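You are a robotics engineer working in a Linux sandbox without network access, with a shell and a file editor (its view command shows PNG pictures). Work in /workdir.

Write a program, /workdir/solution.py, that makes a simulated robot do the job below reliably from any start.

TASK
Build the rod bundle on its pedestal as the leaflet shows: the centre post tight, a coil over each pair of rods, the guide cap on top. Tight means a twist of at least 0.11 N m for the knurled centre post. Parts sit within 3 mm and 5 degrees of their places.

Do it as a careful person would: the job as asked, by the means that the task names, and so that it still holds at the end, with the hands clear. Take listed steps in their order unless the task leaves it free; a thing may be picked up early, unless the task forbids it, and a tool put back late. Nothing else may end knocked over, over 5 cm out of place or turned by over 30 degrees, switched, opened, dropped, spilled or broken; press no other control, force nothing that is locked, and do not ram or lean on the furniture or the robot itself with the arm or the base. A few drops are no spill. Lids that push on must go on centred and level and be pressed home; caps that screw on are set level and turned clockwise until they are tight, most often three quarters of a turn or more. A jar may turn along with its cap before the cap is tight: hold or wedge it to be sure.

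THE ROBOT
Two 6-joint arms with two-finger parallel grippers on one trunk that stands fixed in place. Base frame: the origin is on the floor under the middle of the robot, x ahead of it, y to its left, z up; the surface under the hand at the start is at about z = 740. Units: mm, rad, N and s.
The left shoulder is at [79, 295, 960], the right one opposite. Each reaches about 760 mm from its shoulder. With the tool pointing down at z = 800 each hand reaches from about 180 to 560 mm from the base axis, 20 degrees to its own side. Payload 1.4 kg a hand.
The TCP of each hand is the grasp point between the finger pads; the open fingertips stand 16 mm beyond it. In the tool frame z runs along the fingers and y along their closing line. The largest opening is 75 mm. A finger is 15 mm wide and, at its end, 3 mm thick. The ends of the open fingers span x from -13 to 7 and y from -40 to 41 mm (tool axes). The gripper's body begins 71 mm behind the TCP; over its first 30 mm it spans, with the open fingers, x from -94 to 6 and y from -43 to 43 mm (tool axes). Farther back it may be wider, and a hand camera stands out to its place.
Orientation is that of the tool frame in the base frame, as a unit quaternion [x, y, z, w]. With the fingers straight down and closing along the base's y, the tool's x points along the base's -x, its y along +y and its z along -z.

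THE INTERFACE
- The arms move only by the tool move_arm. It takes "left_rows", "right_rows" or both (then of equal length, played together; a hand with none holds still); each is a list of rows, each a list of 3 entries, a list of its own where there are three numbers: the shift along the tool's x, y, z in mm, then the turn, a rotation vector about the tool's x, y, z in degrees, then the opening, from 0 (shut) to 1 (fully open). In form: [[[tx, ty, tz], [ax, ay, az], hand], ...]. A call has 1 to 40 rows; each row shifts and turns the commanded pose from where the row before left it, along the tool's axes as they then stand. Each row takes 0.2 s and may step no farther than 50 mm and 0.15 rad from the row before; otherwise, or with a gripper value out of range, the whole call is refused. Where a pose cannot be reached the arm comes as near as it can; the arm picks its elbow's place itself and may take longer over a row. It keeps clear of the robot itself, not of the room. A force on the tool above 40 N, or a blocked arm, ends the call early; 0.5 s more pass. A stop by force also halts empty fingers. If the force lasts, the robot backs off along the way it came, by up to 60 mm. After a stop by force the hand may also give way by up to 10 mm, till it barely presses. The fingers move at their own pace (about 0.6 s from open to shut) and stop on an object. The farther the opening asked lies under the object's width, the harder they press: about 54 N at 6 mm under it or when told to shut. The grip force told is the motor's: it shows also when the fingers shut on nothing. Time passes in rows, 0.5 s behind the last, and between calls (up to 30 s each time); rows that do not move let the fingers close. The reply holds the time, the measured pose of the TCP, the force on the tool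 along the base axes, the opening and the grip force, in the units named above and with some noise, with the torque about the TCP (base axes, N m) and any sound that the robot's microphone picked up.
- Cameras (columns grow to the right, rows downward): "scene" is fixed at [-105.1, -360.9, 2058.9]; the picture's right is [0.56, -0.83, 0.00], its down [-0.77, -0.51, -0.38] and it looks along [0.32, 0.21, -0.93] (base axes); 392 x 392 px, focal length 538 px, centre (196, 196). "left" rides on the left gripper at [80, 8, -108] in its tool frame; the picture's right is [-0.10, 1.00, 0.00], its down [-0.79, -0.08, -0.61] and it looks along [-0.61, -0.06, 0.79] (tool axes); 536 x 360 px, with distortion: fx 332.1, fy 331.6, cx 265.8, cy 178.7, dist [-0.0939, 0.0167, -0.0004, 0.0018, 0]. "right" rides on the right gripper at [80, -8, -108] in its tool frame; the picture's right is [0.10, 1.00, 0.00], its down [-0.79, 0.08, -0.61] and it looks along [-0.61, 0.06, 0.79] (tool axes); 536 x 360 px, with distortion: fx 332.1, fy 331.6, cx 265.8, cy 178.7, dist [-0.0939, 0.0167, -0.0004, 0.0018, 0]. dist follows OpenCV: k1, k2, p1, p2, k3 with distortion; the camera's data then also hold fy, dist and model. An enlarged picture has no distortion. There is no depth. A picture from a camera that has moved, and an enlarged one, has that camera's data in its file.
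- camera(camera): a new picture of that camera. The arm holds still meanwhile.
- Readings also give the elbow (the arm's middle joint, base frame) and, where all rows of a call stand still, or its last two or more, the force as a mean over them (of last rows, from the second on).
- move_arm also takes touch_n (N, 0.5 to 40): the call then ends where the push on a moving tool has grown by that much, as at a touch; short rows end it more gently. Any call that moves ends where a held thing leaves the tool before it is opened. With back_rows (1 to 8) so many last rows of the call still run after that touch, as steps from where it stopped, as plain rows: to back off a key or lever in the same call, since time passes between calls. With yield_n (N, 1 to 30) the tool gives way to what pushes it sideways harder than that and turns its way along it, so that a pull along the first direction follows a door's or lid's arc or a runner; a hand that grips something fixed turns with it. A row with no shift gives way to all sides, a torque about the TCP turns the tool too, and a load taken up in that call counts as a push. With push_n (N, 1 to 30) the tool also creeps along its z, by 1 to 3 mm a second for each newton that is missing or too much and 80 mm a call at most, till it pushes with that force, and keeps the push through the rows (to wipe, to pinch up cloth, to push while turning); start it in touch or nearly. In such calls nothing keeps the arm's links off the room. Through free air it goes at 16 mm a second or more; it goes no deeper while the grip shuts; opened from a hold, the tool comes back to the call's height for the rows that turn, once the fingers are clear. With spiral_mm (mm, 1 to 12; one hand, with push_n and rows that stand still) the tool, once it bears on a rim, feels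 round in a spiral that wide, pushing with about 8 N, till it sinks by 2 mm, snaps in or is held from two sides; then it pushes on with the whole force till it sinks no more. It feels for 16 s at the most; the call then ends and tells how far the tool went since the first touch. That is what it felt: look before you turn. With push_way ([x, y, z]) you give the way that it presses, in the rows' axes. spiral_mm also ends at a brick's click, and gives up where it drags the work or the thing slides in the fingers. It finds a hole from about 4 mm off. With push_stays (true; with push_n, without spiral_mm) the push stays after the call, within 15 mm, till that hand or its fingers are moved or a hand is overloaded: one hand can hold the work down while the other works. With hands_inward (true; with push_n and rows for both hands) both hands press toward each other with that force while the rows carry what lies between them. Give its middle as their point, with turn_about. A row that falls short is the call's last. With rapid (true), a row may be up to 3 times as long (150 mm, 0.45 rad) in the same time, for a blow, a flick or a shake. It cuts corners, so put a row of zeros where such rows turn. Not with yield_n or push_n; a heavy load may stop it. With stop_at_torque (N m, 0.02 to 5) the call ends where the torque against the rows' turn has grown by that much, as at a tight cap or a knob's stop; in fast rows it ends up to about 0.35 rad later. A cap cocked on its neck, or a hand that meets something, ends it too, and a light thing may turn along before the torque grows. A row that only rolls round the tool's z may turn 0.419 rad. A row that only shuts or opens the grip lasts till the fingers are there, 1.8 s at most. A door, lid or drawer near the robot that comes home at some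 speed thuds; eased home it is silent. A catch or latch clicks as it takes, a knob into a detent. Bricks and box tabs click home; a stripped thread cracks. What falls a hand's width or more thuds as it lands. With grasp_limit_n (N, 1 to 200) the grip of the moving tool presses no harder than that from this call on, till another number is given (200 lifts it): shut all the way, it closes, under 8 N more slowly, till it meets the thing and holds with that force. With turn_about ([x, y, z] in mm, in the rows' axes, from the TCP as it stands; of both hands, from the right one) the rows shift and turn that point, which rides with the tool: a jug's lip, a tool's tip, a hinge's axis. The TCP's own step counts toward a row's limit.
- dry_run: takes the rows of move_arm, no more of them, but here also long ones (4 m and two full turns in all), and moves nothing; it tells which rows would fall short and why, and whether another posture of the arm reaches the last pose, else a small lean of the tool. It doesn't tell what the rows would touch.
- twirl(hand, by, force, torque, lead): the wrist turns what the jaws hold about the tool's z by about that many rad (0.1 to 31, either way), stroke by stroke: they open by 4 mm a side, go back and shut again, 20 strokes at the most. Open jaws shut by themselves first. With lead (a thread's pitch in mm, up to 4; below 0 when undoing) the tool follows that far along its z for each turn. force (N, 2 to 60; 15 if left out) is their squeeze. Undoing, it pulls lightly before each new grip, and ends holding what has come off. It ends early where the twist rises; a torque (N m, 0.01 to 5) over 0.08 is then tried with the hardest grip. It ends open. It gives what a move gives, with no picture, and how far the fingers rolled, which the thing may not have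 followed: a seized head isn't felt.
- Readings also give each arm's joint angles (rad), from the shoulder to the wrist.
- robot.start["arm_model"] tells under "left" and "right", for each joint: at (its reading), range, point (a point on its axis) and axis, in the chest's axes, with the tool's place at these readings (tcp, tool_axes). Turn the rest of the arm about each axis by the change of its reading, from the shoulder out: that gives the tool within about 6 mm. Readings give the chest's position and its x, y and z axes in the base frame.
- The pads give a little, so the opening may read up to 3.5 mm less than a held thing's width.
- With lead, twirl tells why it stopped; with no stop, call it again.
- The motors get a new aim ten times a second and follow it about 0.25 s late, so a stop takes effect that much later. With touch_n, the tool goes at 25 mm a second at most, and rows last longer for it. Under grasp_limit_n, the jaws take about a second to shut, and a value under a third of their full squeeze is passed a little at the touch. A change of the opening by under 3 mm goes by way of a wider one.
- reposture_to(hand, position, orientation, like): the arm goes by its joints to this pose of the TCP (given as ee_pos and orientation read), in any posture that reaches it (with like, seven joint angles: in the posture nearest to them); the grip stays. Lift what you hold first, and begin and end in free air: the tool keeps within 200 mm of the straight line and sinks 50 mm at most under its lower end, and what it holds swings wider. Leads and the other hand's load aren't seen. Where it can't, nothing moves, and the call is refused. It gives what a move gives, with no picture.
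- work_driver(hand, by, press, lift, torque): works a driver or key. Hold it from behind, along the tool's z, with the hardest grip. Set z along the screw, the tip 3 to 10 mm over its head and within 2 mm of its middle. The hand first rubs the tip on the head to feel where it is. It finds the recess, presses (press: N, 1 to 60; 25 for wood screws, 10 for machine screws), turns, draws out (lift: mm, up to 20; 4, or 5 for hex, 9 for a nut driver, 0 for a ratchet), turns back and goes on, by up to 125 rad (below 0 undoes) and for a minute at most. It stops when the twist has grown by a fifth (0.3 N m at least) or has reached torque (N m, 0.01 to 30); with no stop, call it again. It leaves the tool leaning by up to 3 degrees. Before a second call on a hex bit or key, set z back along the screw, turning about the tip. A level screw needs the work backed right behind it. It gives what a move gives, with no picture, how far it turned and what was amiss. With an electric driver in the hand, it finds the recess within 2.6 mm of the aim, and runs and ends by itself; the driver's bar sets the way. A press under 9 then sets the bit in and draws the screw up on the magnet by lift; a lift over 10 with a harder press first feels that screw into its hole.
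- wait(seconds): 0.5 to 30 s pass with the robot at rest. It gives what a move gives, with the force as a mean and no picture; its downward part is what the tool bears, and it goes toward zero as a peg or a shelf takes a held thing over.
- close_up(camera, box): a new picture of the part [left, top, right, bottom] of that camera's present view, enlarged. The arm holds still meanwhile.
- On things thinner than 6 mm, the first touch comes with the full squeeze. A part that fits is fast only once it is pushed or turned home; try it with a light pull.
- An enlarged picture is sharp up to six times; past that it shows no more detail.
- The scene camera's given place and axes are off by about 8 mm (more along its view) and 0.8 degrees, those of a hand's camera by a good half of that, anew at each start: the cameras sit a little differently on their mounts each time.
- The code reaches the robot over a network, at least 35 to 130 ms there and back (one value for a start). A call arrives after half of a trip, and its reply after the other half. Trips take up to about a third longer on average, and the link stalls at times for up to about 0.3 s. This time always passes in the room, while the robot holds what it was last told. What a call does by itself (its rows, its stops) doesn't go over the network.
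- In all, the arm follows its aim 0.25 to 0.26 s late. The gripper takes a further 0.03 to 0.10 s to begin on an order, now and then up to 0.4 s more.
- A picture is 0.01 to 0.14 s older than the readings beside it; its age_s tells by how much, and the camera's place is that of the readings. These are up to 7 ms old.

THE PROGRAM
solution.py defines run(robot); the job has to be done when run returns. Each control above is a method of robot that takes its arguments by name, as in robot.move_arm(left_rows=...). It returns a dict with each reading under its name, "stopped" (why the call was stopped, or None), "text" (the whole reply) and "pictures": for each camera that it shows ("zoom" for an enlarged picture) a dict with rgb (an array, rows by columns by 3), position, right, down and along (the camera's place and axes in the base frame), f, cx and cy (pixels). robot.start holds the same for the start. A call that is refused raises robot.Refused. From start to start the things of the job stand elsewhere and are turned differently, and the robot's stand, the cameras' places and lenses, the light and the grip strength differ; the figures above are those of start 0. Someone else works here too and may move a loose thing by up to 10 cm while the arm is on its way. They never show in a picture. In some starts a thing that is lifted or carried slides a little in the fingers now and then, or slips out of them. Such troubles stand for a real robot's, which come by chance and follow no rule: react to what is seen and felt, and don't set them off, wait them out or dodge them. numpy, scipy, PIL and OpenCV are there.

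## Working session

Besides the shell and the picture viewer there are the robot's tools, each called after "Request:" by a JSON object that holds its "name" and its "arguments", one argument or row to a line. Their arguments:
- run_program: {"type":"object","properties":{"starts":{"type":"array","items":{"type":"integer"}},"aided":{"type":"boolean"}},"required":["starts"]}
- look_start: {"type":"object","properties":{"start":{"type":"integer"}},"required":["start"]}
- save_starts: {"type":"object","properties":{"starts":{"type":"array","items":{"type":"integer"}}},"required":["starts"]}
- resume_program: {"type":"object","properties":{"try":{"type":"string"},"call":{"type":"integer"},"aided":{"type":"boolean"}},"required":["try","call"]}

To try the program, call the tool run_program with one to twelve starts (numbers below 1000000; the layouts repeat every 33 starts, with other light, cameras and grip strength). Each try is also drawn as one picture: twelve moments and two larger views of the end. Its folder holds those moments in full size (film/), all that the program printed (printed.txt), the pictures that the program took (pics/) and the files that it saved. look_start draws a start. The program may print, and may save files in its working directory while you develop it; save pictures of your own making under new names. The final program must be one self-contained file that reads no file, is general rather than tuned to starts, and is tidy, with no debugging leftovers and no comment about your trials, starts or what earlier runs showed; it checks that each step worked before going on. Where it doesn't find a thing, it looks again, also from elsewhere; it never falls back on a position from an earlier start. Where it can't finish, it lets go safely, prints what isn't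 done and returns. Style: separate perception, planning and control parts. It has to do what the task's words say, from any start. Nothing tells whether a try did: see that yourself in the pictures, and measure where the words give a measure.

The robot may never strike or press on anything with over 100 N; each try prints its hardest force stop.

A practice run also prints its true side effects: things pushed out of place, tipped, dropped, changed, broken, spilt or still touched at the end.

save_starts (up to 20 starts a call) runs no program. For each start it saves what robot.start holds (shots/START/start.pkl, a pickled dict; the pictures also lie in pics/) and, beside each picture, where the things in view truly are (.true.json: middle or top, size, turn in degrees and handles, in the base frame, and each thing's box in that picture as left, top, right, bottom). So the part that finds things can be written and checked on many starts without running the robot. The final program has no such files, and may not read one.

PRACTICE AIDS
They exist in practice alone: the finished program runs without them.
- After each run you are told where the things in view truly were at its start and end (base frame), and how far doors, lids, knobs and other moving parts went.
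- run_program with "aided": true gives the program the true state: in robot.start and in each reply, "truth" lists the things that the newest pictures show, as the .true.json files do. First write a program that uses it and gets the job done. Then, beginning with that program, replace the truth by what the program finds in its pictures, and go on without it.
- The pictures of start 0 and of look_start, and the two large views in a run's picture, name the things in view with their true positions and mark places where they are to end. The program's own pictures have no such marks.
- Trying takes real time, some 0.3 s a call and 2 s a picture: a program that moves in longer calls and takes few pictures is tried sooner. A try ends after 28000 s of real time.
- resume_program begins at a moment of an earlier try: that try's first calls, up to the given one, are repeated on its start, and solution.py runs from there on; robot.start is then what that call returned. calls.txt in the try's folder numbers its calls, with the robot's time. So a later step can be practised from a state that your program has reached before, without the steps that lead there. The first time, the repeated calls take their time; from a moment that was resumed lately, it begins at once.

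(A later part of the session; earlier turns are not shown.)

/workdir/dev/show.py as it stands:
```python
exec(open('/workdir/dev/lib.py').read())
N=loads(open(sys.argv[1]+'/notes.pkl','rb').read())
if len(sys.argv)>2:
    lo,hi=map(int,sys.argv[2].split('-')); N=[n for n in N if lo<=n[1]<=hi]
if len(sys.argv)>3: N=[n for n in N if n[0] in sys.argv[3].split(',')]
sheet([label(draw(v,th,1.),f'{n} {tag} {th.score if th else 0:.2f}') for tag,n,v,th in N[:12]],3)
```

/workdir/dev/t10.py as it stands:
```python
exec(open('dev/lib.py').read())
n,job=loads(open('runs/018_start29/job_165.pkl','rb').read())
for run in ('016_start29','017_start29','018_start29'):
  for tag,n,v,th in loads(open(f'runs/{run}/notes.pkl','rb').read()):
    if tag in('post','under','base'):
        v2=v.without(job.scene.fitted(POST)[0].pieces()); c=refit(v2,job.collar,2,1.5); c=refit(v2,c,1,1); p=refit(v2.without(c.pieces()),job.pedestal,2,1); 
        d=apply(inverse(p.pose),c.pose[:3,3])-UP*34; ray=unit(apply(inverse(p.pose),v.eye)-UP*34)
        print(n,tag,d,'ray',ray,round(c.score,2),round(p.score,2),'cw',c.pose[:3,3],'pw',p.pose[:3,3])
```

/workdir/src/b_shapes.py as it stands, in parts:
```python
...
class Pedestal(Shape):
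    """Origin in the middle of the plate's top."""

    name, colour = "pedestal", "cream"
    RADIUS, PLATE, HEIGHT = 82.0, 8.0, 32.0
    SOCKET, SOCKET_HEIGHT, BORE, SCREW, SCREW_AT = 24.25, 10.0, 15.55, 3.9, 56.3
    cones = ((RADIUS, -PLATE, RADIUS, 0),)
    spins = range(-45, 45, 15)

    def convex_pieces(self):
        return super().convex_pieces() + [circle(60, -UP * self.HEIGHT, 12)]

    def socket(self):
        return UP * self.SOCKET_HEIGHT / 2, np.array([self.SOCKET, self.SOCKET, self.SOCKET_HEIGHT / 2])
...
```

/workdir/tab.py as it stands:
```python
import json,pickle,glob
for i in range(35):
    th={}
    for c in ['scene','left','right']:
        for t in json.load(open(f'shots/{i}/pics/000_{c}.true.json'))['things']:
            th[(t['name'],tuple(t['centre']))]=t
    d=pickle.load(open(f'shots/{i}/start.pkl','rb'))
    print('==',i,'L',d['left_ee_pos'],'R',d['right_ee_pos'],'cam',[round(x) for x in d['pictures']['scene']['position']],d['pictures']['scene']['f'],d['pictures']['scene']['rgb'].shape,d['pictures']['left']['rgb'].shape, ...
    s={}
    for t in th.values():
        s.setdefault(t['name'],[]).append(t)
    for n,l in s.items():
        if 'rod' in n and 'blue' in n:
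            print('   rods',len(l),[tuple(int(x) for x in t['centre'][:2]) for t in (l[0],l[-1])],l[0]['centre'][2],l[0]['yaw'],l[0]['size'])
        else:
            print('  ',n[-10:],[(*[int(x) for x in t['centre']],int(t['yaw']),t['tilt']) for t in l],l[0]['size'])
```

View /workdir/start0/pics/000_scene.png

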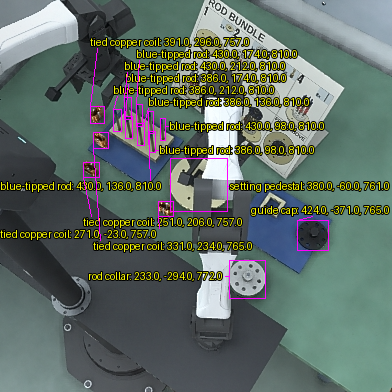

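```bash
cd /workdir; ls runs/018_start29 runs/018_start29/film; cat runs/018_start29/printed.txt; ls v; python tab.py | head -80
```

```text
runs/018_start29:
calls.txt
film
film.png
job_165.pkl
job_187.pkl
log.pkl
notes.pkl
pics
printed.txt
solution.py

runs/018_start29/film:
00_177s.png
01_190s.png
02_201s.png
03_227s.png
04_242s.png
05_258s.png
06_273s.png
07_288s.png
08_303s.png
09_343s.png
10_362s.png
11_378s.png
[100 181s] placed: post [385.6 -12.9 863.6] tilt 0.7 sc 0.85 [-0.7 -0.4 -0.8  1.1 -1.1  0.3]
[100 181s] under: collar [385.3 -12.  806.9] tilt 0.9 sc 0.87
[100 181s] stroke: right 34 [  47.3   36.5   84.9   59.6   89.  -107.6]
[104 200s] turn: 0 None 21.10 [0.09, -0.06, 0.04] [-0.1  1.  15.2]
[109 214s] turn: 1 None 21.00 [-0.05, 0.09, 0.04] [ 1.4  1.6 14.1]
[114 227s] turn: 2 None 21.20 [0.06, -0.07, 0.04] [ 0.8  1.3 14.3]
[119 242s] turn: 3 None 21.00 [-0.05, -0.02, 0.07] [ 1.1  1.2 13.5]
[125 258s] turn: 4 None 21.10 [0.1, -0.06, 0.06] [ 0.2  1.2 13.2]
[131 273s] turn: 5 None 21.10 [-0.04, 0.09, 0.04] [ 0.3  1.3 12. ]
   [136] move_arm {'rapid': True, 'stop_at_torque': 0.08} STOP: stopped in row 6 (right hand): the torque grew by the amount asked; the commanded pose is now the measured one | right joints allow a turn about the tool's z of: [2.793, -1.396] / stopped in row 6 (right hand): the torque grew by the amount asked; the commanded pose is now the measured one
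[136 283s] turn: 6 stopped in row 6 (right hand): the torque grew by the amount asked; the commanded pose is now the measured one 21.40 [-0.03, -0.01, -0.06] [ 1.6 -1.8 13.9]
[145 292s] tighten: 0 [0.12, -0.12, 0.11] -0.18 -98.78 [89.0, 161.0] 
[146 294s] tighten: 1 [0.16, 0.04, 0.13] 0.34 -98.29 [89.0, 160.0] 
[147 295s] tighten: 2 [0.11, -0.01, 0.14] 0.68 -97.61 [89.0, 160.0] 
[149 296s] tighten: 3 [0.18, 0.05, 0.17] 0.37 -96.29 [89.0, 159.0] 
[150 298s] tighten: 4 [0.12, 0.07, 0.19] 0.39 -95.30 [89.0, 158.0] 
[151 299s] tighten: 5 [0.16, 0.08, 0.17] 0.52 -94.42 [89.0, 157.0] 
[153 300s] tighten: 6 [0.08, 0.02, 0.24] 0.62 -93.51 [89.0, 156.0] 
[154 302s] tighten: 7 [0.15, 0.03, 0.13] 0.63 -92.52 [89.0, 155.0] 
[155 303s] tighten: 8 [0.17, -0.06, 0.22] 0.58 -89.47 [89.0, 152.0] 
[157 305s] tighten: 9 [0.17, -0.07, 0.2] 0.64 -86.54 [89.0, 149.0] 
[158 306s] tighten: 10 [0.2, -0.12, 0.31] 1.58 -84.50 [89.0, 148.0] 
[159 308s] tighten: 11 [0.14, -0.04, 0.41] 1.62 -81.59 [89.0, 147.0] 
[161 309s] tighten: 12 [0.14, -0.04, 0.36] 1.75 -78.78 [89.0, 147.0] 
[162 311s] tighten: 13 [0.11, 0.0, 0.3] 1.22 -75.33 [89.0, 148.0] 
checkpoint 165
[168 322s] inspect: rack [412.9 204.6 758.2] tilt 0.3 sc 1.00
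[168 322s] grasp: left cost 3.8 w 7/31 pitch -20 h 100 rod [390.6 147.6 811.4] tilt 0.0 sc 0.00
[170 327s] pregrasp: rod [391.4 146.7 811.4] tilt 0.3 sc 0.78
[174 332s] closed: 0.64 6.60 [-0.4 -0.3  0.6  0.   0.1  0.2]
[177 334s] held: rod [388.3 146.2 854.6] tilt 1.1 sc 0.92 [ 0.7 -0.4  0.2  0.1 -0.1  0.2]
[179 343s] held: rod [414.7  -3.8 878.6] tilt 0.2 sc 0.80 [-0.1  0.   0.1  0.1  0.1  0.2]
[179 343s] base: collar [385.1 -13.2 807.3] tilt 0.4 sc 0.98 [-1.2  0.4  1.8 -0.2 -0.3 -1.1]
[179 343s] hover: [-1.3 -0.3 32.6]
[180 344s] ease: 8 [-1.  -2.2 27.5]
[181 345s] ease: 3 [-2.  -1.2 29.1]
[182 346s] in: [-0.8 -1.6 16.3] [0.8 0.9 0.9]
[183 348s] down: [-0.3 -1.5  1.4] [2.3 1.1 3.7]
[187 352s] placed: rod [414.3  -1.7 844. ] tilt 0.6 sc 0.87 [-0.4 -1.9 -2.  -0.4  0.6  1. ]
[187 352s] under: collar [386.2 -12.3 807.6] tilt 0.2 sc 0.99
checkpoint 187
[187 352s] grasp: left cost 5.2 w 7/31 pitch 20 h 100 rod [390.8 185.6 811.3] tilt 0.0 sc 0.00
[189 360s] pregrasp: rod [391.3 187.  811.5] tilt 0.5 sc 0.84
[192 363s] closed: 0.58 6.70 [ 0.4 -0.3  1.6 -0.1  0.  -0. ]
[195 366s] held: rod [389.6 187.3 853.2] tilt 1.9 sc 0.85 [ 0.6 -0.2  0.3  0.2 -1.5 -0.5]
[197 374s] held: rod [412.8 -39.6 883.9] tilt 24.2 sc 0.78 [ -1.2  -0.2  -1.3   0.8 -24.4  -1.2]
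[197 374s] base: collar [385.9 -12.4 807.1] tilt 0.2 sc 0.83 [-0.4 -0.4  1.6 -0.2  0.1 -1. ]
[197 374s] hover: [  9.3 -40.5  43.4]
   [198] move_arm {} STOP: None | left hand out of reach, approached as far as the arm can: row 5 (row 5: joint 4 at its end (1 is at the shoulder); short by 9.0 mm and 0.087 rad) / left joints allow a turn about the tool's z of: [1.222, 0.0]
Traceback (most recent call last):
  File "solution.py", line 1736, in run
    seat,place=job.insert(arm,job.collar,place)
               ~~~~~~~~~~^^^^^^^^^^^^^^^^^^^^^^
  File "solution.py", line 1600, in insert
    arm.straight(rise(shape.entry + height) @ goal, 4.0)
    ~~~~~~~~~~~~^^^^^^^^^^^^^^^^^^^^^^^^^^^^^^^^^^^^^^^^
  File "solution.py", line 1381, in straight
    return self.follow(tool_line(self.kinematics, self.kinematics.tool(self.wanted), goal, step), **options)
           ~~~~~~~~~~~^^^^^^^^^^^^^^^^^^^^^^^^^^^^^^^^^^^^^^^^^^^^^^^^^^^^^^^^^^^^^^^^^^^^^^^^^^^^^^^^^^^^^^
  File "solution.py", line 1367, in follow
    return self.send(self.rows(path, rest, 3 if options.get("rapid") else 1), **options)
           ~~~~~~~~~^^^^^^^^^^^^^^^^^^^^^^^^^^^^^^^^^^^^^^^^^^^^^^^^^^^^^^^^^^^^^^^^^^^^
  File "solution.py", line 1345, in send
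    raise Stopped(reply["stopped"] or "a pose was out of reach")
<run_path>.Stopped: a pose was out of reach
real 336 sim 377.9 calls 198 {'move_arm': 310, 'close_up': 14}
a.png
b.png
scenes0.png
scenes12.png
scenes18.png
scenes6.png
== 0 L [332.2, 215.1, 992.4] R [320.5, -98.6, 971.9] cam [-105, -361, 2059] 538.5 (392, 392, 3) (360, 536, 3) 332.1
   rod collar [(233, -294, 772, -3, 0)] [88.0, 88.0, 65.0]
   rods 8 [(386, 212), (430, 98)] 810.0 -90.0 [8.0, 8.0, 120.0]
   opper coil [(251, 206, 757, -172, 0), (271, -23, 757, 6, 0), (391, 296, 757, -88, 0), (331, 234, 765, 180, 0)] [20.0, 39.0, 34.0]
   guide cap [(424, -371, 765, 78, 0)] [78.0, 78.0, 34.0]
   entre post [(421, -153, 765, -65, 61)] [22.0, 22.0, 64.0]
   g pedestal [(380, -60, 761, -90, 0)] [164.0, 164.0, 42.0]
== 1 L [263.4, 295.1, 970.2] R [271.3, 15.8, 971.4] cam [158, -122, 1821] 411.0 (392, 392, 3) (360, 536, 3) 332.1
   rod collar [(319, -121, 776, -137, 12)] [88.0, 88.0, 65.0]
   rods 8 [(436, 308), (482, 195)] 810.0 -89.0 [8.0, 8.0, 120.0]
   opper coil [(355, 298, 765, -51, 0), (588, 352, 757, 125, 0), (329, 418, 757, 52, 0), (366, 239, 765, -179, 0)] [20.0, 39.0, 34.0]
   guide cap [(282, -267, 757, -105, 0)] [78.0, 78.0, 34.0]
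   entre post [(582, -325, 772, 42, 0)] [22.0, 22.0, 64.0]
   g pedestal [(430, 40, 761, -90, 0)] [164.0, 164.0, 42.0]
== 2 L [340.6, 196.3, 971.1] R [272.0, -30.9, 970.9] cam [-171, -275, 2216] 511.9 (392, 392, 3) (360, 536, 3) 332.1
   rod collar [(235, -226, 772, -23, 0)] [88.0, 88.0, 65.0]
   rods 8 [(404, 201), (443, 85)] 810.0 -93.0 [8.0, 8.0, 120.0]
   opper coil [(443, 302, 757, 53, 0), (404, 417, 757, 174, 0), (253, 179, 757, -24, 0), (502, 203, 761, -101, 13)] [20.0, 39.0, 34.0]
   guide cap [(505, -480, 757, -126, 0)] [78.0, 78.0, 34.0]
   entre post [(448, -196, 780, 152, 0)] [22.0, 22.0, 64.0]
   g pedestal [(380, -60, 761, -90, 0)] [164.0, 164.0, 42.0]
== 3 L [350.7, 305.8, 971.6] R [273.2, -12.7, 970.8] cam [-310, -697, 2266] 538.5 (392, 392, 3) (360, 536, 3) 332.1
   rod collar [(315, -217, 780, 12, 0)] [88.0, 88.0, 65.0]
   rods 8 [(386, 312), (430, 198)] 810.0 -90.0 [8.0, 8.0, 120.0]
   opper coil [(410, 385, 750, -70, 90), (296, 483, 757, 168, 0), (363, 461, 757, -59, 0), (217, -63, 757, 149, 0)] [20.0, 39.0, 34.0]
   guide cap [(479, -259, 765, -85, 0)] [78.0, 78.0, 34.0]
   entre post [(215, 108, 772, -113, 0)] [22.0, 22.0, 64.0]
   rod board [(380, 255, 753, -90, 0)] [200.0, 170.0, 26.0]
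== 4 L [313.4, 239.6, 1006.9] R [270.5, -43.8, 1003.7] cam [-33, -298, 2191] 538.5 (392, 392, 3) (360, 536, 3) 332.1
   rod collar [(277, -281, 780, -21, 0)] [88.0, 88.0, 65.0]
   rods 8 [(386, 212), (430, 98)] 810.0 -90.0 [8.0, 8.0, 120.0]
   opper coil [(193, 129, 757, -138, 0), (299, 124, 765, -48, 0), (224, -136, 757, 9, 0), (450, 272, 761, 180, 14)] [20.0, 39.0, 34.0]
   guide cap [(525, -413, 757, 32, 0)] [78.0, 78.0, 34.0]
   entre post [(249, -420, 772, 93, 0)] [22.0, 22.0, 64.0]
   g pedestal [(380, -60, 761, -90, 0)] [164.0, 164.0, 42.0]
== 5 L [305.3, 137.4, 971.3] R [299.2, -146.3, 971.0] cam [160, -336, 1854] 371.0 (392, 392, 3) (360, 536, 3) 332.1
   rod collar [(382, -282, 780, -118, 0)] [88.0, 88.0, 65.0]
   rods 8 [(467, 169), (532, 66)] 810.0 -79.0 [8.0, 8.0, 120.0]
   opper coil [(406, 272, 757, 107, 0), (344, -158, 757, 74, 0), (599, 407, 757, 61, 0), (299, -1, 757, -163, 0)] [20.0, 39.0, 34.0]
   guide cap [(576, -474, 757, -93, 0)] [78.0, 78.0, 34.0]
   entre post [(529, -269, 780, -103, 0)] [22.0, 22.0, 64.0]
   g pedestal [(480, -110, 761, -90, 0)] [164.0, 164.0, 42.0]
== 6 L [304.2, 135.6, 971.4] R [304.9, -133.0, 1009.9] cam [221, -181, 1784] 475.5 (392, 392, 3) (360, 536, 3) 332.1
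   rod collar [(321, -264, 772, 101, 0)] [88.0, 88.0, 65.0]
   rods 8 [(486, 162), (530, 48)] 810.0 -90.0 [8.0, 8.0, 120.0]
   opper coil [(306, 9, 757, 79, 0), (347, 168, 757, 136, 0), (320, 106, 757, -107, 0), (599, 174, 757, -168, 0)] [20.0, 39.0, 34.0]
   guide cap [(536, -365, 765, 21, 0)] [78.0, 78.0, 34.0]
   entre post [(298, -95, 772, 71, 0)] [22.0, 22.0, 64.0]
   rod board [(480, 105, 753, -90, 0)] [200.0, 170.0, 26.0]
== 7 L [278.5, 181.9, 1024.5] R [264.7, -80.2, 1025.8] cam [15, -18, 1473] 202.6 (392, 392, 3) (360, 536, 3) 332.1
   rod collar [(311, -254, 780, 86, 0)] [88.0, 88.0, 65.0]
   rods 8 [(386, 162), (430, 48)] 810.0 -90.0 [8.0, 8.0, 120.0]
   opper coil [(479, 292, 757, -99, 0), (239, 240, 757, 170, 0), (261, -64, 757, 143, 0), (383, 263, 757, 161, 0)] [20.0, 39.0, 34.0]
   guide cap [(342, -530, 757, -132, 0)] [78.0, 78.0, 34.0]
   entre post [(316, -347, 780, 167, 0)] [22.0, 22.0, 64.0]
   g pedestal [(380, -110, 761, -90, 0)] [164.0, 164.0, 42.0]
== 8 L [169.8, 532.9, 971.4] R [273.4, 2.1, 971.6] cam [107, -51, 1806] 356.5 (392, 392, 3) (360, 536, 3) 332.1
   rod collar [(420, -125, 781, -89, 0)] [88.0, 88.0, 65.0]
   rods 8 [(372, 312), (420, 200)] 810.0 -88.0 [8.0, 8.0, 120.0]
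   opper coil [(434, 422, 757, -170, 0), (253, 192, 750, 114, 90), (419, 355, 765, 62, 0), (632, 444, 757, 176, 0)] [20.0, 39.0, 34.0]
   guide cap [(287, -124, 763, -109, 9)] [78.0, 78.0, 34.0]
   entre post [(452, -344, 772, 172, 0)] [22.0, 22.0, 64.0]
   g pedestal [(380, 40, 761, -90, 0)] [164.0, 164.0, 42.0]
== 9 L [364.1, 256.1, 970.7] R [267.6, -50.1, 971.5] cam [131, -69, 1804] 420.9 (392, 392, 3) (360, 536, 3) 332.1
   rod collar [(328, -245, 772, 65, 0)] [88.0, 88.0, 65.0]
   rods 8 [(486, 262), (530, 148)] 810.0 -90.0 [8.0, 8.0, 120.0]
   opper coil [(386, 370, 757, -161, 0), (311, 57, 757, 147, 0), (655, 336, 757, 65, 0), (515, 334, 750, -84, 90)] [20.0, 39.0, 34.0]
   guide cap [(538, -347, 765, 159, 0)] [78.0, 78.0, 34.0]
   entre post [(462, -159, 780, 156, 0)] [22.0, 22.0, 64.0]
   rod board [(480, 205, 753, -90, 0)] [200.0, 170.0, 26.0]
== 10 L [251.8, 104.0, 1018.6] R [293.9, -157.4, 970.8] cam [117, -294, 1858] 358.7 (392, 392, 3) (360, 536, 3) 332.1
   rod collar [(291, -330, 776, -122, 19)] [88.0, 88.0, 65.0]
   rods 8 [(457, 116), (492, -1)] 810.0 -95.0 [8.0, 8.0, 120.0]
   opper coil [(447, 213, 757, 141, 0), (385, -15, 765, 124, 0), (311, -38, 757, -114, 0), (325, 131, 757, 7, 0)] [20.0, 39.0, 34.0]
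   guide cap [(526, -554, 757, -167, 0)] [78.0, 78.0, 34.0]
   entre post [(259, -478, 772, -77, 0)] [22.0, 22.0, 64.0]
   g pedestal [(430, -160, 761, -90, 0)] [164.0, 164.0, 42.0]
== 11 L [273.8, 284.3, 991.6] R [269.0, -41.5, 971.5] cam [23, 14, 1479] 151.8 (392, 392, 3) (360, 536, 3) 332.1
   rod collar [(462, -177, 781, -90, 0)] [88.0, 88.0, 65.0]
   rods 8 [(436, 262), (480, 148)] 810.0 -90.0 [8.0, 8.0, 120.0]Traceback (most recent call last):
  File "/workdir/tab.py", line 16, in <module>
    print('  ',n[-10:],[(*[int(x) for x in t['centre']],int(t['yaw']),t['tilt']) for t in l],l[0]['size'])
    ~~~~~^^^^^^^^^^^^^^^^^^^^^^^^^^^^^^^^^^^^^^^^^^^^^^^^^^^^^^^^^^^^^^^^^^^^^^^^^^^^^^^^^^^^^^^^^^^^^^^^^
BrokenPipeError: [Errno 32] Broken pipe
```

```bash
cd /workdir; ls dev; ls shots/0 shots/0/pics; cat shots/0/pics/*scene.true.json | head -60
```

```text
a1.py
a2.py
base.py
c1.py
c2.py
c3.py
c4.py
cal.pkl
cal2.pkl
e2.py
e3.py
e4.py
e5.py
e6.py
fit.py
g1.py
g2.py
g3.py
g4.py
g5.py
hooks.py
k0.py
k1.py
k2.py
k3.py
k4.py
kin.py
lib.py
m1.py
m2.py
m3.py
m4.py
s1.py
show.py
t1.py
t10.py
t2.py
t3.py
t4.py
t5.py
t6.py
t7.py
t8.py
t9.py
shots/0:
pics
start.pkl

shots/0/pics:
000_left.json
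000_left.png
000_left.true.json
000_right.json
000_right.png
000_right.true.json
000_scene.json
000_scene.png
000_scene.true.json
{"time_s": 0.0, "things": [{"name": "rod collar", "centre": [233.0, -294.0, 772.0], "size": [88.0, 88.0, 65.0], "yaw": -3.0, "tilt": 0, "foot_top_z": [740.0, 805.0], "box": [229, 260, 265, 298]}, {"name": "blue-tipped rod", "centre": [386.0, 212.0, 810.0], "size": [8.0, 8.0, 120.0], "yaw": -90.0, "tilt": 0, "foot_top_z": [750.0, 870.0], "box": [113, 109, 121, 131]}, {"name": "blue-tipped rod", "centre": [386.0, 174.0, 810.0], "size": [8.0, 8.0, 120.0], "yaw": -90.0, "tilt": 0, "foot_top_z": [750.0, 870.0], "box": [125, 116, 132, 138]}, {"name": "blue-tipped rod", "centre": [386.0, 136.0, 810.0], "size": [8.0, 8.0, 120.0], "yaw": -90.0, "tilt": 0, "foot_top_z": [750.0, 870.0], "box": [137, 123, 144, 145]}, {"name": "blue-tipped rod", "centre": [386.0, 98.0, 810.0], "size": [8.0, 8.0, 120.0], "yaw": -90.0, "tilt": 0, "foot_top_z": [750.0, 870.0], "box": [149, 131, 155, 152]}, {"name": "blue-tipped rod", "centre": [430.0, 212.0, 810.0], "size": [8.0, 8.0, 120.0], "yaw": -90.0, "tilt": 0, "foot_top_z": [750.0, 870.0], "box": [124, 97, 131, 119]}, {"name": "blue-tipped rod", "centre": [430.0, 174.0, 810.0], "size": [8.0, 8.0, 120.0], "yaw": -90.0, "tilt": 0, "foot_top_z": [750.0, 870.0], "box": [136, 104, 142, 126]}, {"name": "blue-tipped rod", "centre": [430.0, 136.0, 810.0], "size": [8.0, 8.0, 120.0], "yaw": -90.0, "tilt": 0, "foot_top_z": [750.0, 870.0], "box": [148, 111, 153, 133]}, {"name": "blue-tipped rod", "centre": [430.0, 98.0, 810.0], "size": [8.0, 8.0, 120.0], "yaw": -90.0, "tilt": 0, "foot_top_z": [750.0, 870.0], "box": [160, 118, 165, 140]}, {"name": "tied copper coil", "centre": [251.0, 206.0, 757.0], "size": [20.0, 39.0, 34.0], "yaw":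 -172.0, "tilt": 0, "foot_top_z": [740.0, 774.0], "box": [83, 162, 99, 177]}, {"name": "tied copper coil", "centre": [271.0, -23.0, 757.0], "size": [20.0, 39.0, 34.0], "yaw": 6.0, "tilt": 0, "foot_top_z": [740.0, 774.0], "box": [158, 201, 173, 216]}, {"name": "tied copper coil", "centre": [391.0, 296.0, 757.0], "size": [20.0, 39.0, 34.0], "yaw": -88.0, "tilt": 0, "foot_top_z": [740.0, 774.0], "box": [90, 106, 104, 123]}, {"name": "tied copper coil", "centre": [331.0, 234.0, 765.0], "size": [20.0, 39.0, 34.0], "yaw": 180.0, "tilt": 0, "foot_top_z": [748.0, 782.0], "box": [93, 132, 108, 148]}, {"name": "guide cap", "centre": [424.0, -371.0, 765.0], "size": [78.0, 78.0, 34.0], "yaw": 78.0, "tilt": 0, "foot_top_z": [748.0, 782.0], "box": [297, 220, 328, 250]}, {"name": "knurled centre post", "centre": [421.0, -153.0, 765.0], "size": [22.0, 22.0, 64.0], "yaw": -65.0, "tilt": 61, "foot_top_z": [738.0, 792.0]}, {"name": "setting pedestal", "centre": [380.0, -60.0, 761.0], "size": [164.0, 164.0, 42.0], "yaw": -90.0, "tilt": 0, "foot_top_z": [740.0, 782.0], "box": [170, 158, 227, 211]}]}
```

View /workdir/runs/018_start29/film.png

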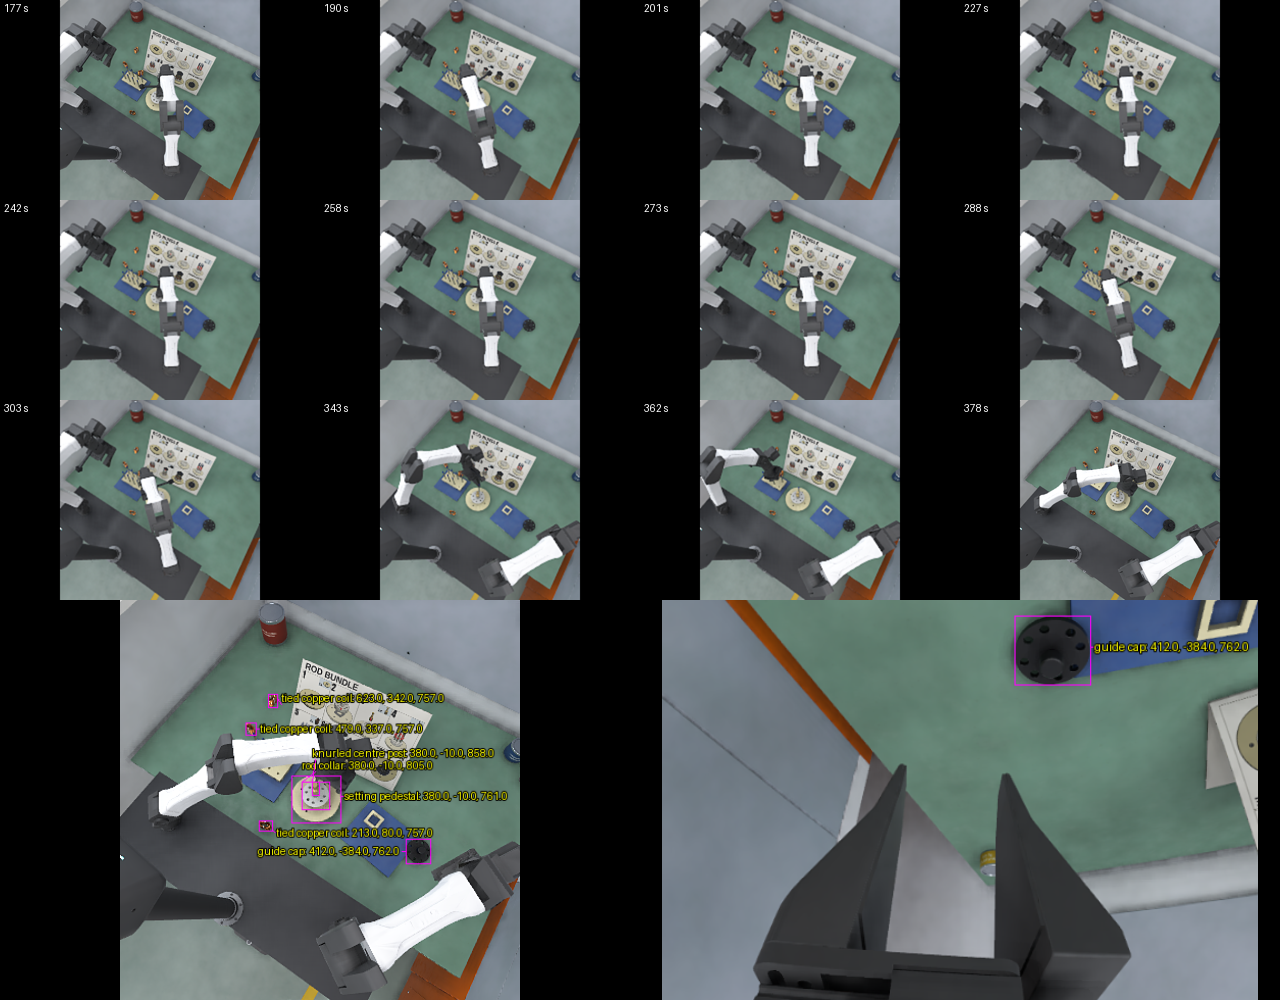

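```bash
cd /workdir; ls runs/00*/pics | head -60; ls pics | head; cat dev/e2.py | head -30; cat dev/t9.py; cat dev/t5.py | head -40
```

```text
runs/002_start1/pics:
000_left.json
000_left.png
000_right.json
000_right.png
000_scene.json
000_scene.png

runs/004_start1/pics:
000_left.json
000_left.png
000_right.json
000_right.png
000_scene.json
000_scene.png
001_zoom.json
001_zoom.png
002_zoom.json
002_zoom.png
003_zoom.json
003_zoom.png
004_zoom.json
004_zoom.png
005_zoom.json
005_zoom.png
019_zoom.json
019_zoom.png
020_zoom.json
020_zoom.png
021_zoom.json
021_zoom.png
023_zoom.json
023_zoom.png
024_right.json
024_right.png

runs/005_start1/pics:
000_left.json
000_left.png
000_right.json
000_right.png
000_scene.json
000_scene.png
004_right.json
004_right.png
005_zoom.json
005_zoom.png
010_right.json
010_right.png
011_zoom.json
011_zoom.png
016_right.json
016_right.png
017_zoom.json
017_zoom.png
021_right.json
021_right.png
022_zoom.json
022_zoom.png
027_right.json
def run(robot):
    R=Arm(robot,'right');L=Arm(robot,'left')
    tr=robot.start
    def shoot(A,tag,P,mm,dist,yaw,pitch):
        T=A.view(P,dist,down(yaw,pitch))
        up=A.cmd.copy(); up[2,3]=max(up[2,3],930); A.go(up)
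        up=T.copy(); up[2,3]=max(up[2,3],930); A.go(up)
        A.go(T)
        print(tag,T[:3,3],A.pose()[:3,3],A.r[A.side+'_joint angles'])
        log(tag,A.r);log(tag+'_full',robot.camera(camera=A.side)); log(tag+'_z',A.zoom(P,mm))
    shoot(R,'collar',[319,-121,776],130,230,0,-15)
    shoot(R,'collar_s',[319,-121,776],110,260,0,35)
    shoot(R,'cap',[282,-267,757],110,230,0,-15)
    shoot(R,'post',[582,-325,772],100,230,0,20)
    shoot(R,'ped',[430,40,770],200,260,30,-15)
    shoot(R,'ped2',[430,40,770],100,220,30,10)
    R.go(T_(down(),[300,-250,950]))
    shoot(L,'coil',[329,418,757],70,230,0,-25)
    shoot(L,'coil2',[588,352,757],70,230,0,20)
    shoot(L,'rods',[460,250,800],200,320,0,15)
    dump()
exec(open('dev/lib.py').read())
class R: n=0;t=0
ROBOT=R()
n,job=loads(open('runs/011_start29/job_64.pkl','rb').read())
N=loads(open('runs/011_start29/notes.pkl','rb').read())
arm=job.arms[1]; place=rise(34.)
alike,drop=plan_seating(job.scene,arm,job.pedestal.pose@place)
T=rise(9+14.)@job.pedestal.pose@place@alike@inverse(arm.held.pose); q=arm.kinematics.joints(T)
v=[x for x in N if x[1]==66][0][2]; q1=arm.kinematics.joints(v.camera@inverse(arm.mount))
print('start',arm.joints/DEG,'wanted',arm.wanted/DEG,'lead',arm.lead/DEG);print('goal',q/DEG,'\nact-goal',(q1-q)/DEG, 'torque',arm.kinematics.gravity_torque(arm.joints),arm.kinematics.gravity_torque(q))
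tool=v.camera@inverse(arm.mount); L=Thing(COLLAR,tool@arm.held.pose); L.cov=spread(L.pose,3,4)
s=fit_edges(v,L); s=fit_edges(v,Thing(COLLAR,s.pose,L.cov)); note('refit',s,untwist(inverse(tool)@s.pose@inverse(arm.held.pose)))
for leg in plan_route(job.scene,arm,q): print(len(leg),leg[-1]/DEG,arm.kinematics.tool(leg[-1])[:3,3])
exec(open('dev/lib.py').read())
class Fake:
    start=pickle.load(open('shots/0/start.pkl','rb'))
job=Job(Fake)
for a in job.arms:
    for sw in(0,.7):
        for p in(-18,0,12):
            q=a.raised(sw,p*DEG); print(q,a.kinematics.margin(q),a.kinematics.tool(q)[:3,3],hand_clearance(job.scene,a,q,75))
    t=time.time(); o,_=viewpoints(job.scene,a,np.array([480,-160,772.]),(270,330),35); print(len(o),time.time()-t,len(a.gripper.spheres(75)))
    o=o[a.kinematics.tool(o)[:,2,3]>905]; print(len(o),spread_out(o,8))
    print(plan_route(job.scene,a,a.raised(0)))
```

```bash
cd /workdir; python dev/t10.py; python dev/show.py runs/018_start29 165-200
```

```text
97 post [-0.31  0.24  1.35] ray [-0.26  0.39  0.88] 0.91 0.98 cw [385.36 -11.78 806.94] pw [385.82 -11.9  771.59]
99 post [-0.37  0.84  0.94] ray [-0.09  0.48  0.87] 0.96 1.0 cw [384.51 -12.04 807.32] pw [384.92 -12.61 772.38]
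101 post [-0.21  0.72  1.22] ray [-0.2   0.46  0.87] 0.83 1.0 cw [383.11 -10.66 806.58] pw [383.43 -11.37 771.35]
103 post [-0.26  0.93  1.01] ray [-0.09  0.48  0.87] 0.95 0.97 cw [385.18 -11.91 807.23] pw [385.55 -12.61 772.21]
105 post [-0.23  1.05  0.91] ray [-0.06  0.47  0.88] 0.92 0.97 cw [385.06 -11.87 806.9 ] pw [385.44 -12.72 771.98]
107 post [-0.19  1.05  1.03] ray [-0.05  0.44  0.9 ] 0.93 1.0 cw [384.32 -10.22 807.03] pw [384.6  -11.03 772.  ]
109 post [-0.22  1.05  1.02] ray [-0.05  0.44  0.9 ] 0.94 1.0 cw [384.28 -10.25 806.99] pw [384.57 -11.07 771.96]
111 post [-0.23  1.09  1.07] ray [-0.05  0.44  0.9 ] 0.93 1.0 cw [384.15 -10.37 806.87] pw [384.43 -11.25 771.79]
113 post [-0.21  0.98  1.05] ray [-0.05  0.44  0.9 ] 0.93 1.0 cw [384.19 -10.38 806.92] pw [384.47 -11.19 771.86]
112 post [ 0.72 -0.23  1.47] ray [ 0.46 -0.17  0.87] 0.97 0.98 cw [387.45 -13.72 807.3 ] pw [386.9  -13.46 771.83]
122 post [ 0.83 -0.1   1.36] ray [ 0.46 -0.16  0.88] 0.94 0.97 cw [387.26 -13.94 807.26] pw [386.65 -13.85 771.9 ]
132 post [ 0.74 -0.26  1.36] ray [ 0.45 -0.15  0.88] 0.93 0.97 cw [387.33 -13.87 807.13] pw [386.82 -13.64 771.76]
143 post [ 0.64 -0.07  1.34] ray [ 0.45 -0.15  0.88] 0.92 0.99 cw [387.23 -13.89 807.18] pw [386.76 -13.81 771.84]
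154 post [ 0.73 -0.15  1.35] ray [ 0.45 -0.14  0.88] 0.95 0.99 cw [387.32 -13.74 807.15] pw [386.74 -13.57 771.8 ]
163 post [ 0.72 -0.19  1.39] ray [ 0.45 -0.15  0.88] 0.94 0.99 cw [387.28 -13.99 807.3 ] pw [386.68 -13.83 771.91]
173 post [0.8  0.   1.36] ray [ 0.46 -0.15  0.88] 0.95 0.99 cw [387.53 -13.76 807.42] pw [386.97 -13.73 772.06]
100 under [-0.58  0.5   1.32] ray [-0.21  0.32  0.92] 0.9 1.0 cw [385.32 -12.   807.48] pw [385.88 -12.25 772.16]
179 base [-0.11 -0.47  2.26] ray [ 0.06 -0.1   0.99] 0.98 0.95 cw [385.18 -13.31 807.66] pw [385.5  -13.01 771.4 ]
187 under [-0.17 -0.13  2.95] ray [ 0.05 -0.1   0.99] 0.99 0.96 cw [386.22 -12.27 808.32] pw [386.54 -12.21 771.37]
197 base [0.15 0.67 2.01] ray [0.16 0.45 0.88] 0.84 1.0 cw [385.98 -12.11 808.05] pw [385.85 -12.95 772.04]
```

View /workdir/v/a.png

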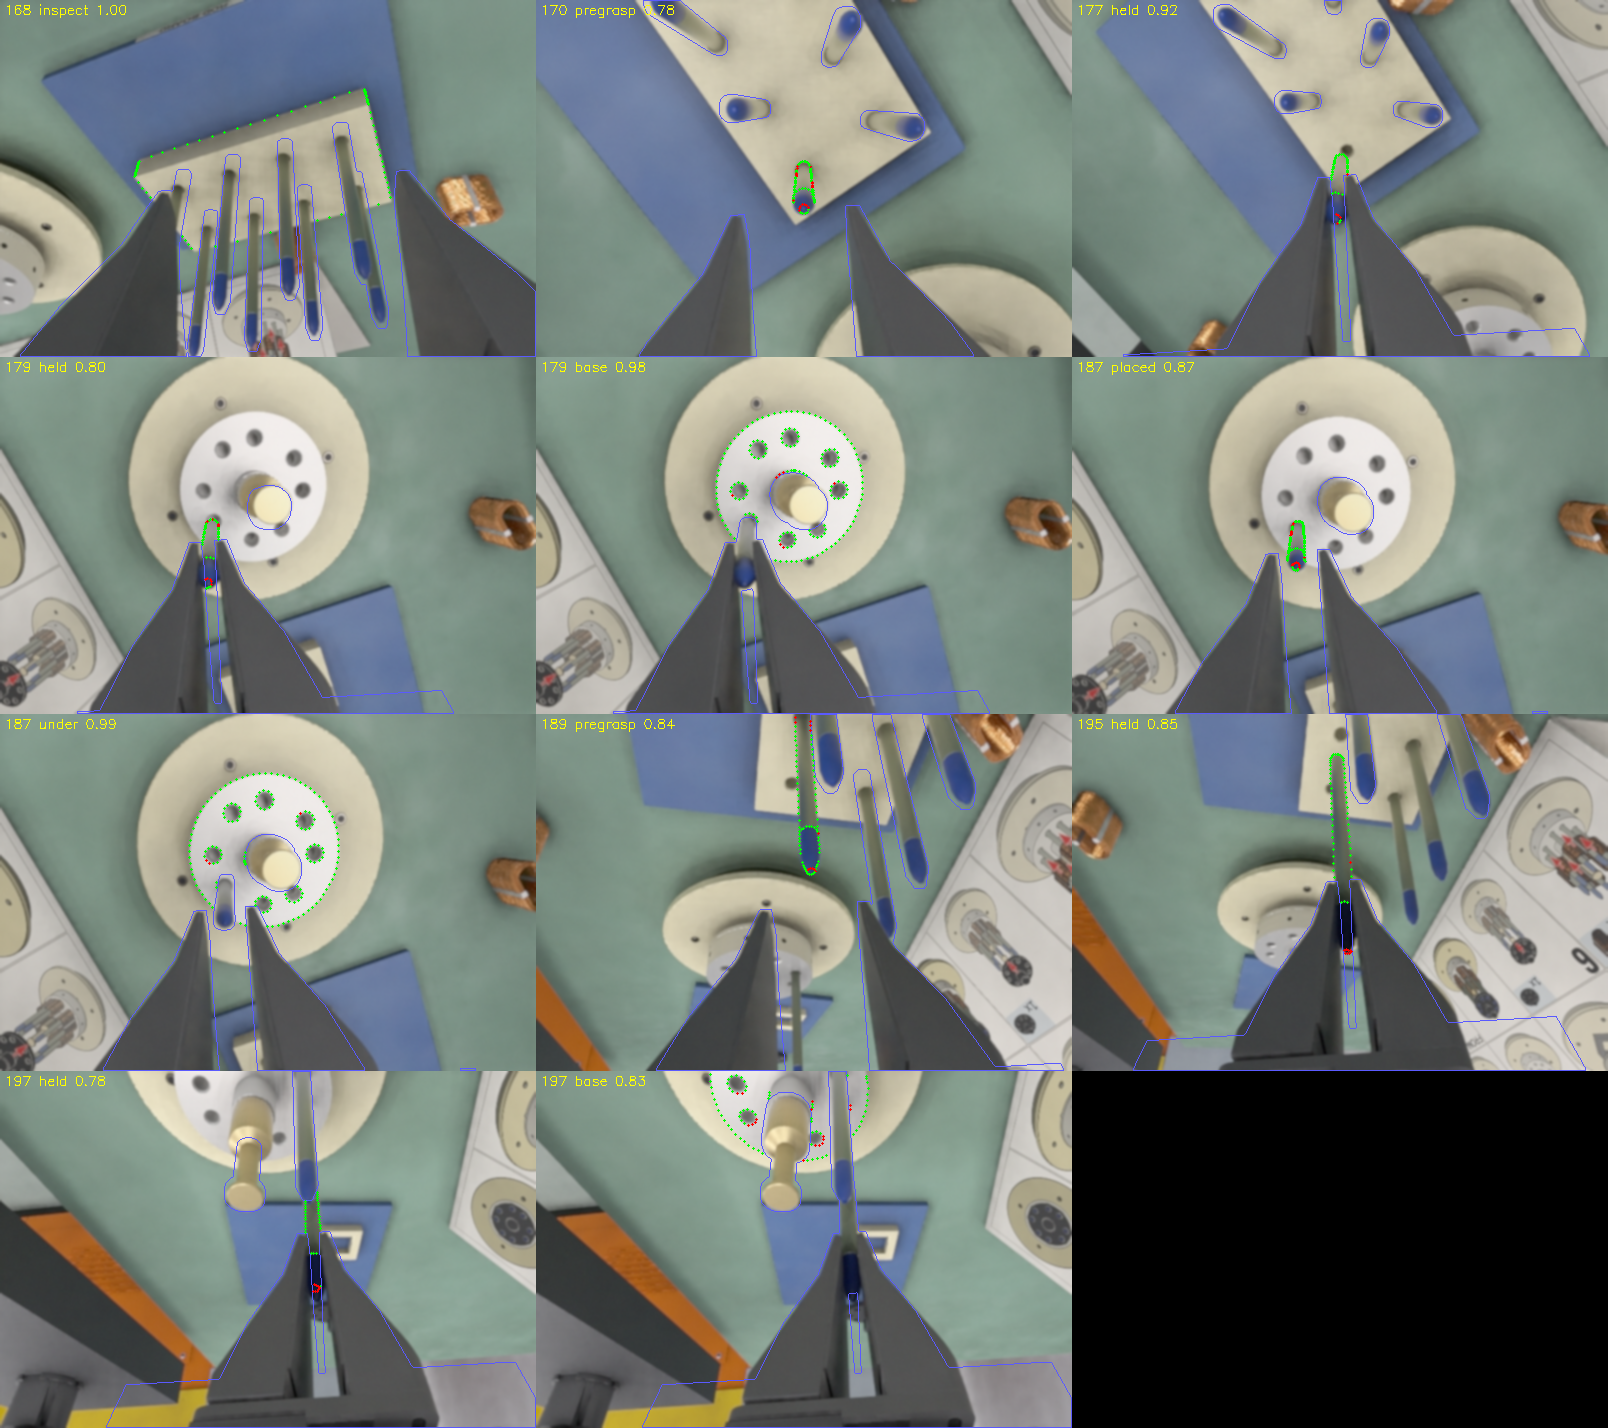

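```bash
cd /workdir; sed -i 's/RADIUS, PLATE, HEIGHT = 82.0, 8.0, 32.0/RADIUS, PLATE, HEIGHT = 81.4, 8.0, 32.0/; s/SOCKET, SOCKET_HEIGHT, BORE, SCREW, SCREW_AT = 24.25, 10.0, 15.55, 3.9, 56.3/SOCKET, SOCKET_HEIGHT, BORE, SCREW, SCREW_AT = 24.05, 10.0, 15.45, 3.9, 55.9/' src/b_shapes.py; python dev/t10.py | tail -12; ls runs/*/*.pkl; grep -h leaflet runs/*/printed.txt | head
```

```text
113 post [-0.16  0.55 -0.16] ray [-0.05  0.44  0.9 ] 0.93 1.0 cw [384.19 -10.38 806.92] pw [384.41 -10.75 773.07]
112 post [0.18 0.   0.11] ray [ 0.46 -0.17  0.87] 0.97 0.98 cw [387.45 -13.72 807.3 ] pw [387.44 -13.69 773.19]
122 post [ 0.3   0.11 -0.01] ray [ 0.46 -0.16  0.87] 0.94 0.97 cw [387.26 -13.94 807.26] pw [387.19 -14.05 773.27]
132 post [ 0.21 -0.06 -0.02] ray [ 0.45 -0.15  0.88] 0.93 0.97 cw [387.33 -13.87 807.13] pw [387.35 -13.84 773.14]
143 post [ 0.23  0.1  -0.03] ray [ 0.46 -0.15  0.88] 0.92 0.97 cw [387.23 -13.89 807.18] pw [387.22 -13.98 773.21]
154 post [ 0.31  0.02 -0.04] ray [ 0.46 -0.15  0.88] 0.95 0.97 cw [387.32 -13.74 807.15] pw [387.22 -13.75 773.19]
163 post [0.07 0.05 0.07] ray [ 0.45 -0.15  0.88] 0.94 0.99 cw [387.28 -13.99 807.3 ] pw [387.29 -14.06 773.23]
173 post [ 0.26  0.2  -0.02] ray [ 0.46 -0.15  0.87] 0.95 0.99 cw [387.53 -13.76 807.42] pw [387.52 -13.93 773.44]
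100 under [-0.24 -0.01 -0.38] ray [-0.22  0.32  0.92] 0.9 1.0 cw [385.32 -12.   807.48] pw [385.55 -11.76 773.87]
179 base [-0.17 -0.27  0.44] ray [ 0.06 -0.1   0.99] 0.98 0.97 cw [385.18 -13.31 807.66] pw [385.56 -13.19 773.23]
187 under [-0.21  0.02  1.09] ray [ 0.05 -0.1   0.99] 0.99 0.96 cw [386.22 -12.27 808.32] pw [386.59 -12.38 773.23]
197 base [-0.12  0.38  0.69] ray [0.15 0.46 0.88] 0.84 1.0 cw [385.98 -12.11 808.05] pw [386.08 -12.58 773.35]
runs/005_start1/log.pkl
runs/006_start0/log.pkl
runs/006_start12/log.pkl
runs/006_start4/log.pkl
runs/007_start17/log.pkl
runs/008_start12/log.pkl
runs/009_start12/log.pkl
runs/009_start3/log.pkl
runs/010_start17/job.pkl
runs/010_start17/log.pkl
runs/010_start29/job.pkl
runs/010_start29/log.pkl
runs/011_start29/job_53.pkl
runs/011_start29/job_64.pkl
runs/011_start29/job_76.pkl
runs/011_start29/notes.pkl
runs/012_start29/log.pkl
runs/012_start29/notes.pkl
runs/012_start29/out.pkl
runs/013_start29/job_76.pkl
runs/013_start29/job_88.pkl
runs/013_start29/job_96.pkl
runs/013_start29/log.pkl
runs/013_start29/notes.pkl
runs/014_start29/log.pkl
runs/014_start29/notes.pkl
runs/015_start29/log.pkl
runs/015_start29/notes.pkl
runs/016_start29/log.pkl
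runs/016_start29/notes.pkl
runs/017_start29/job_143.pkl
runs/017_start29/log.pkl
runs/017_start29/notes.pkl
runs/018_start29/job_165.pkl
runs/018_start29/job_187.pkl
runs/018_start29/log.pkl
runs/018_start29/notes.pkl
leaflet [ 662.22 -123.07  868.6 ] 0 0.0
leaflet [614.09  -4.48 868.6 ] 0 0.0
[53 95s] stock: leaflet [627.2  -1.3 873.4] tilt 0.0 sc 0.00
```

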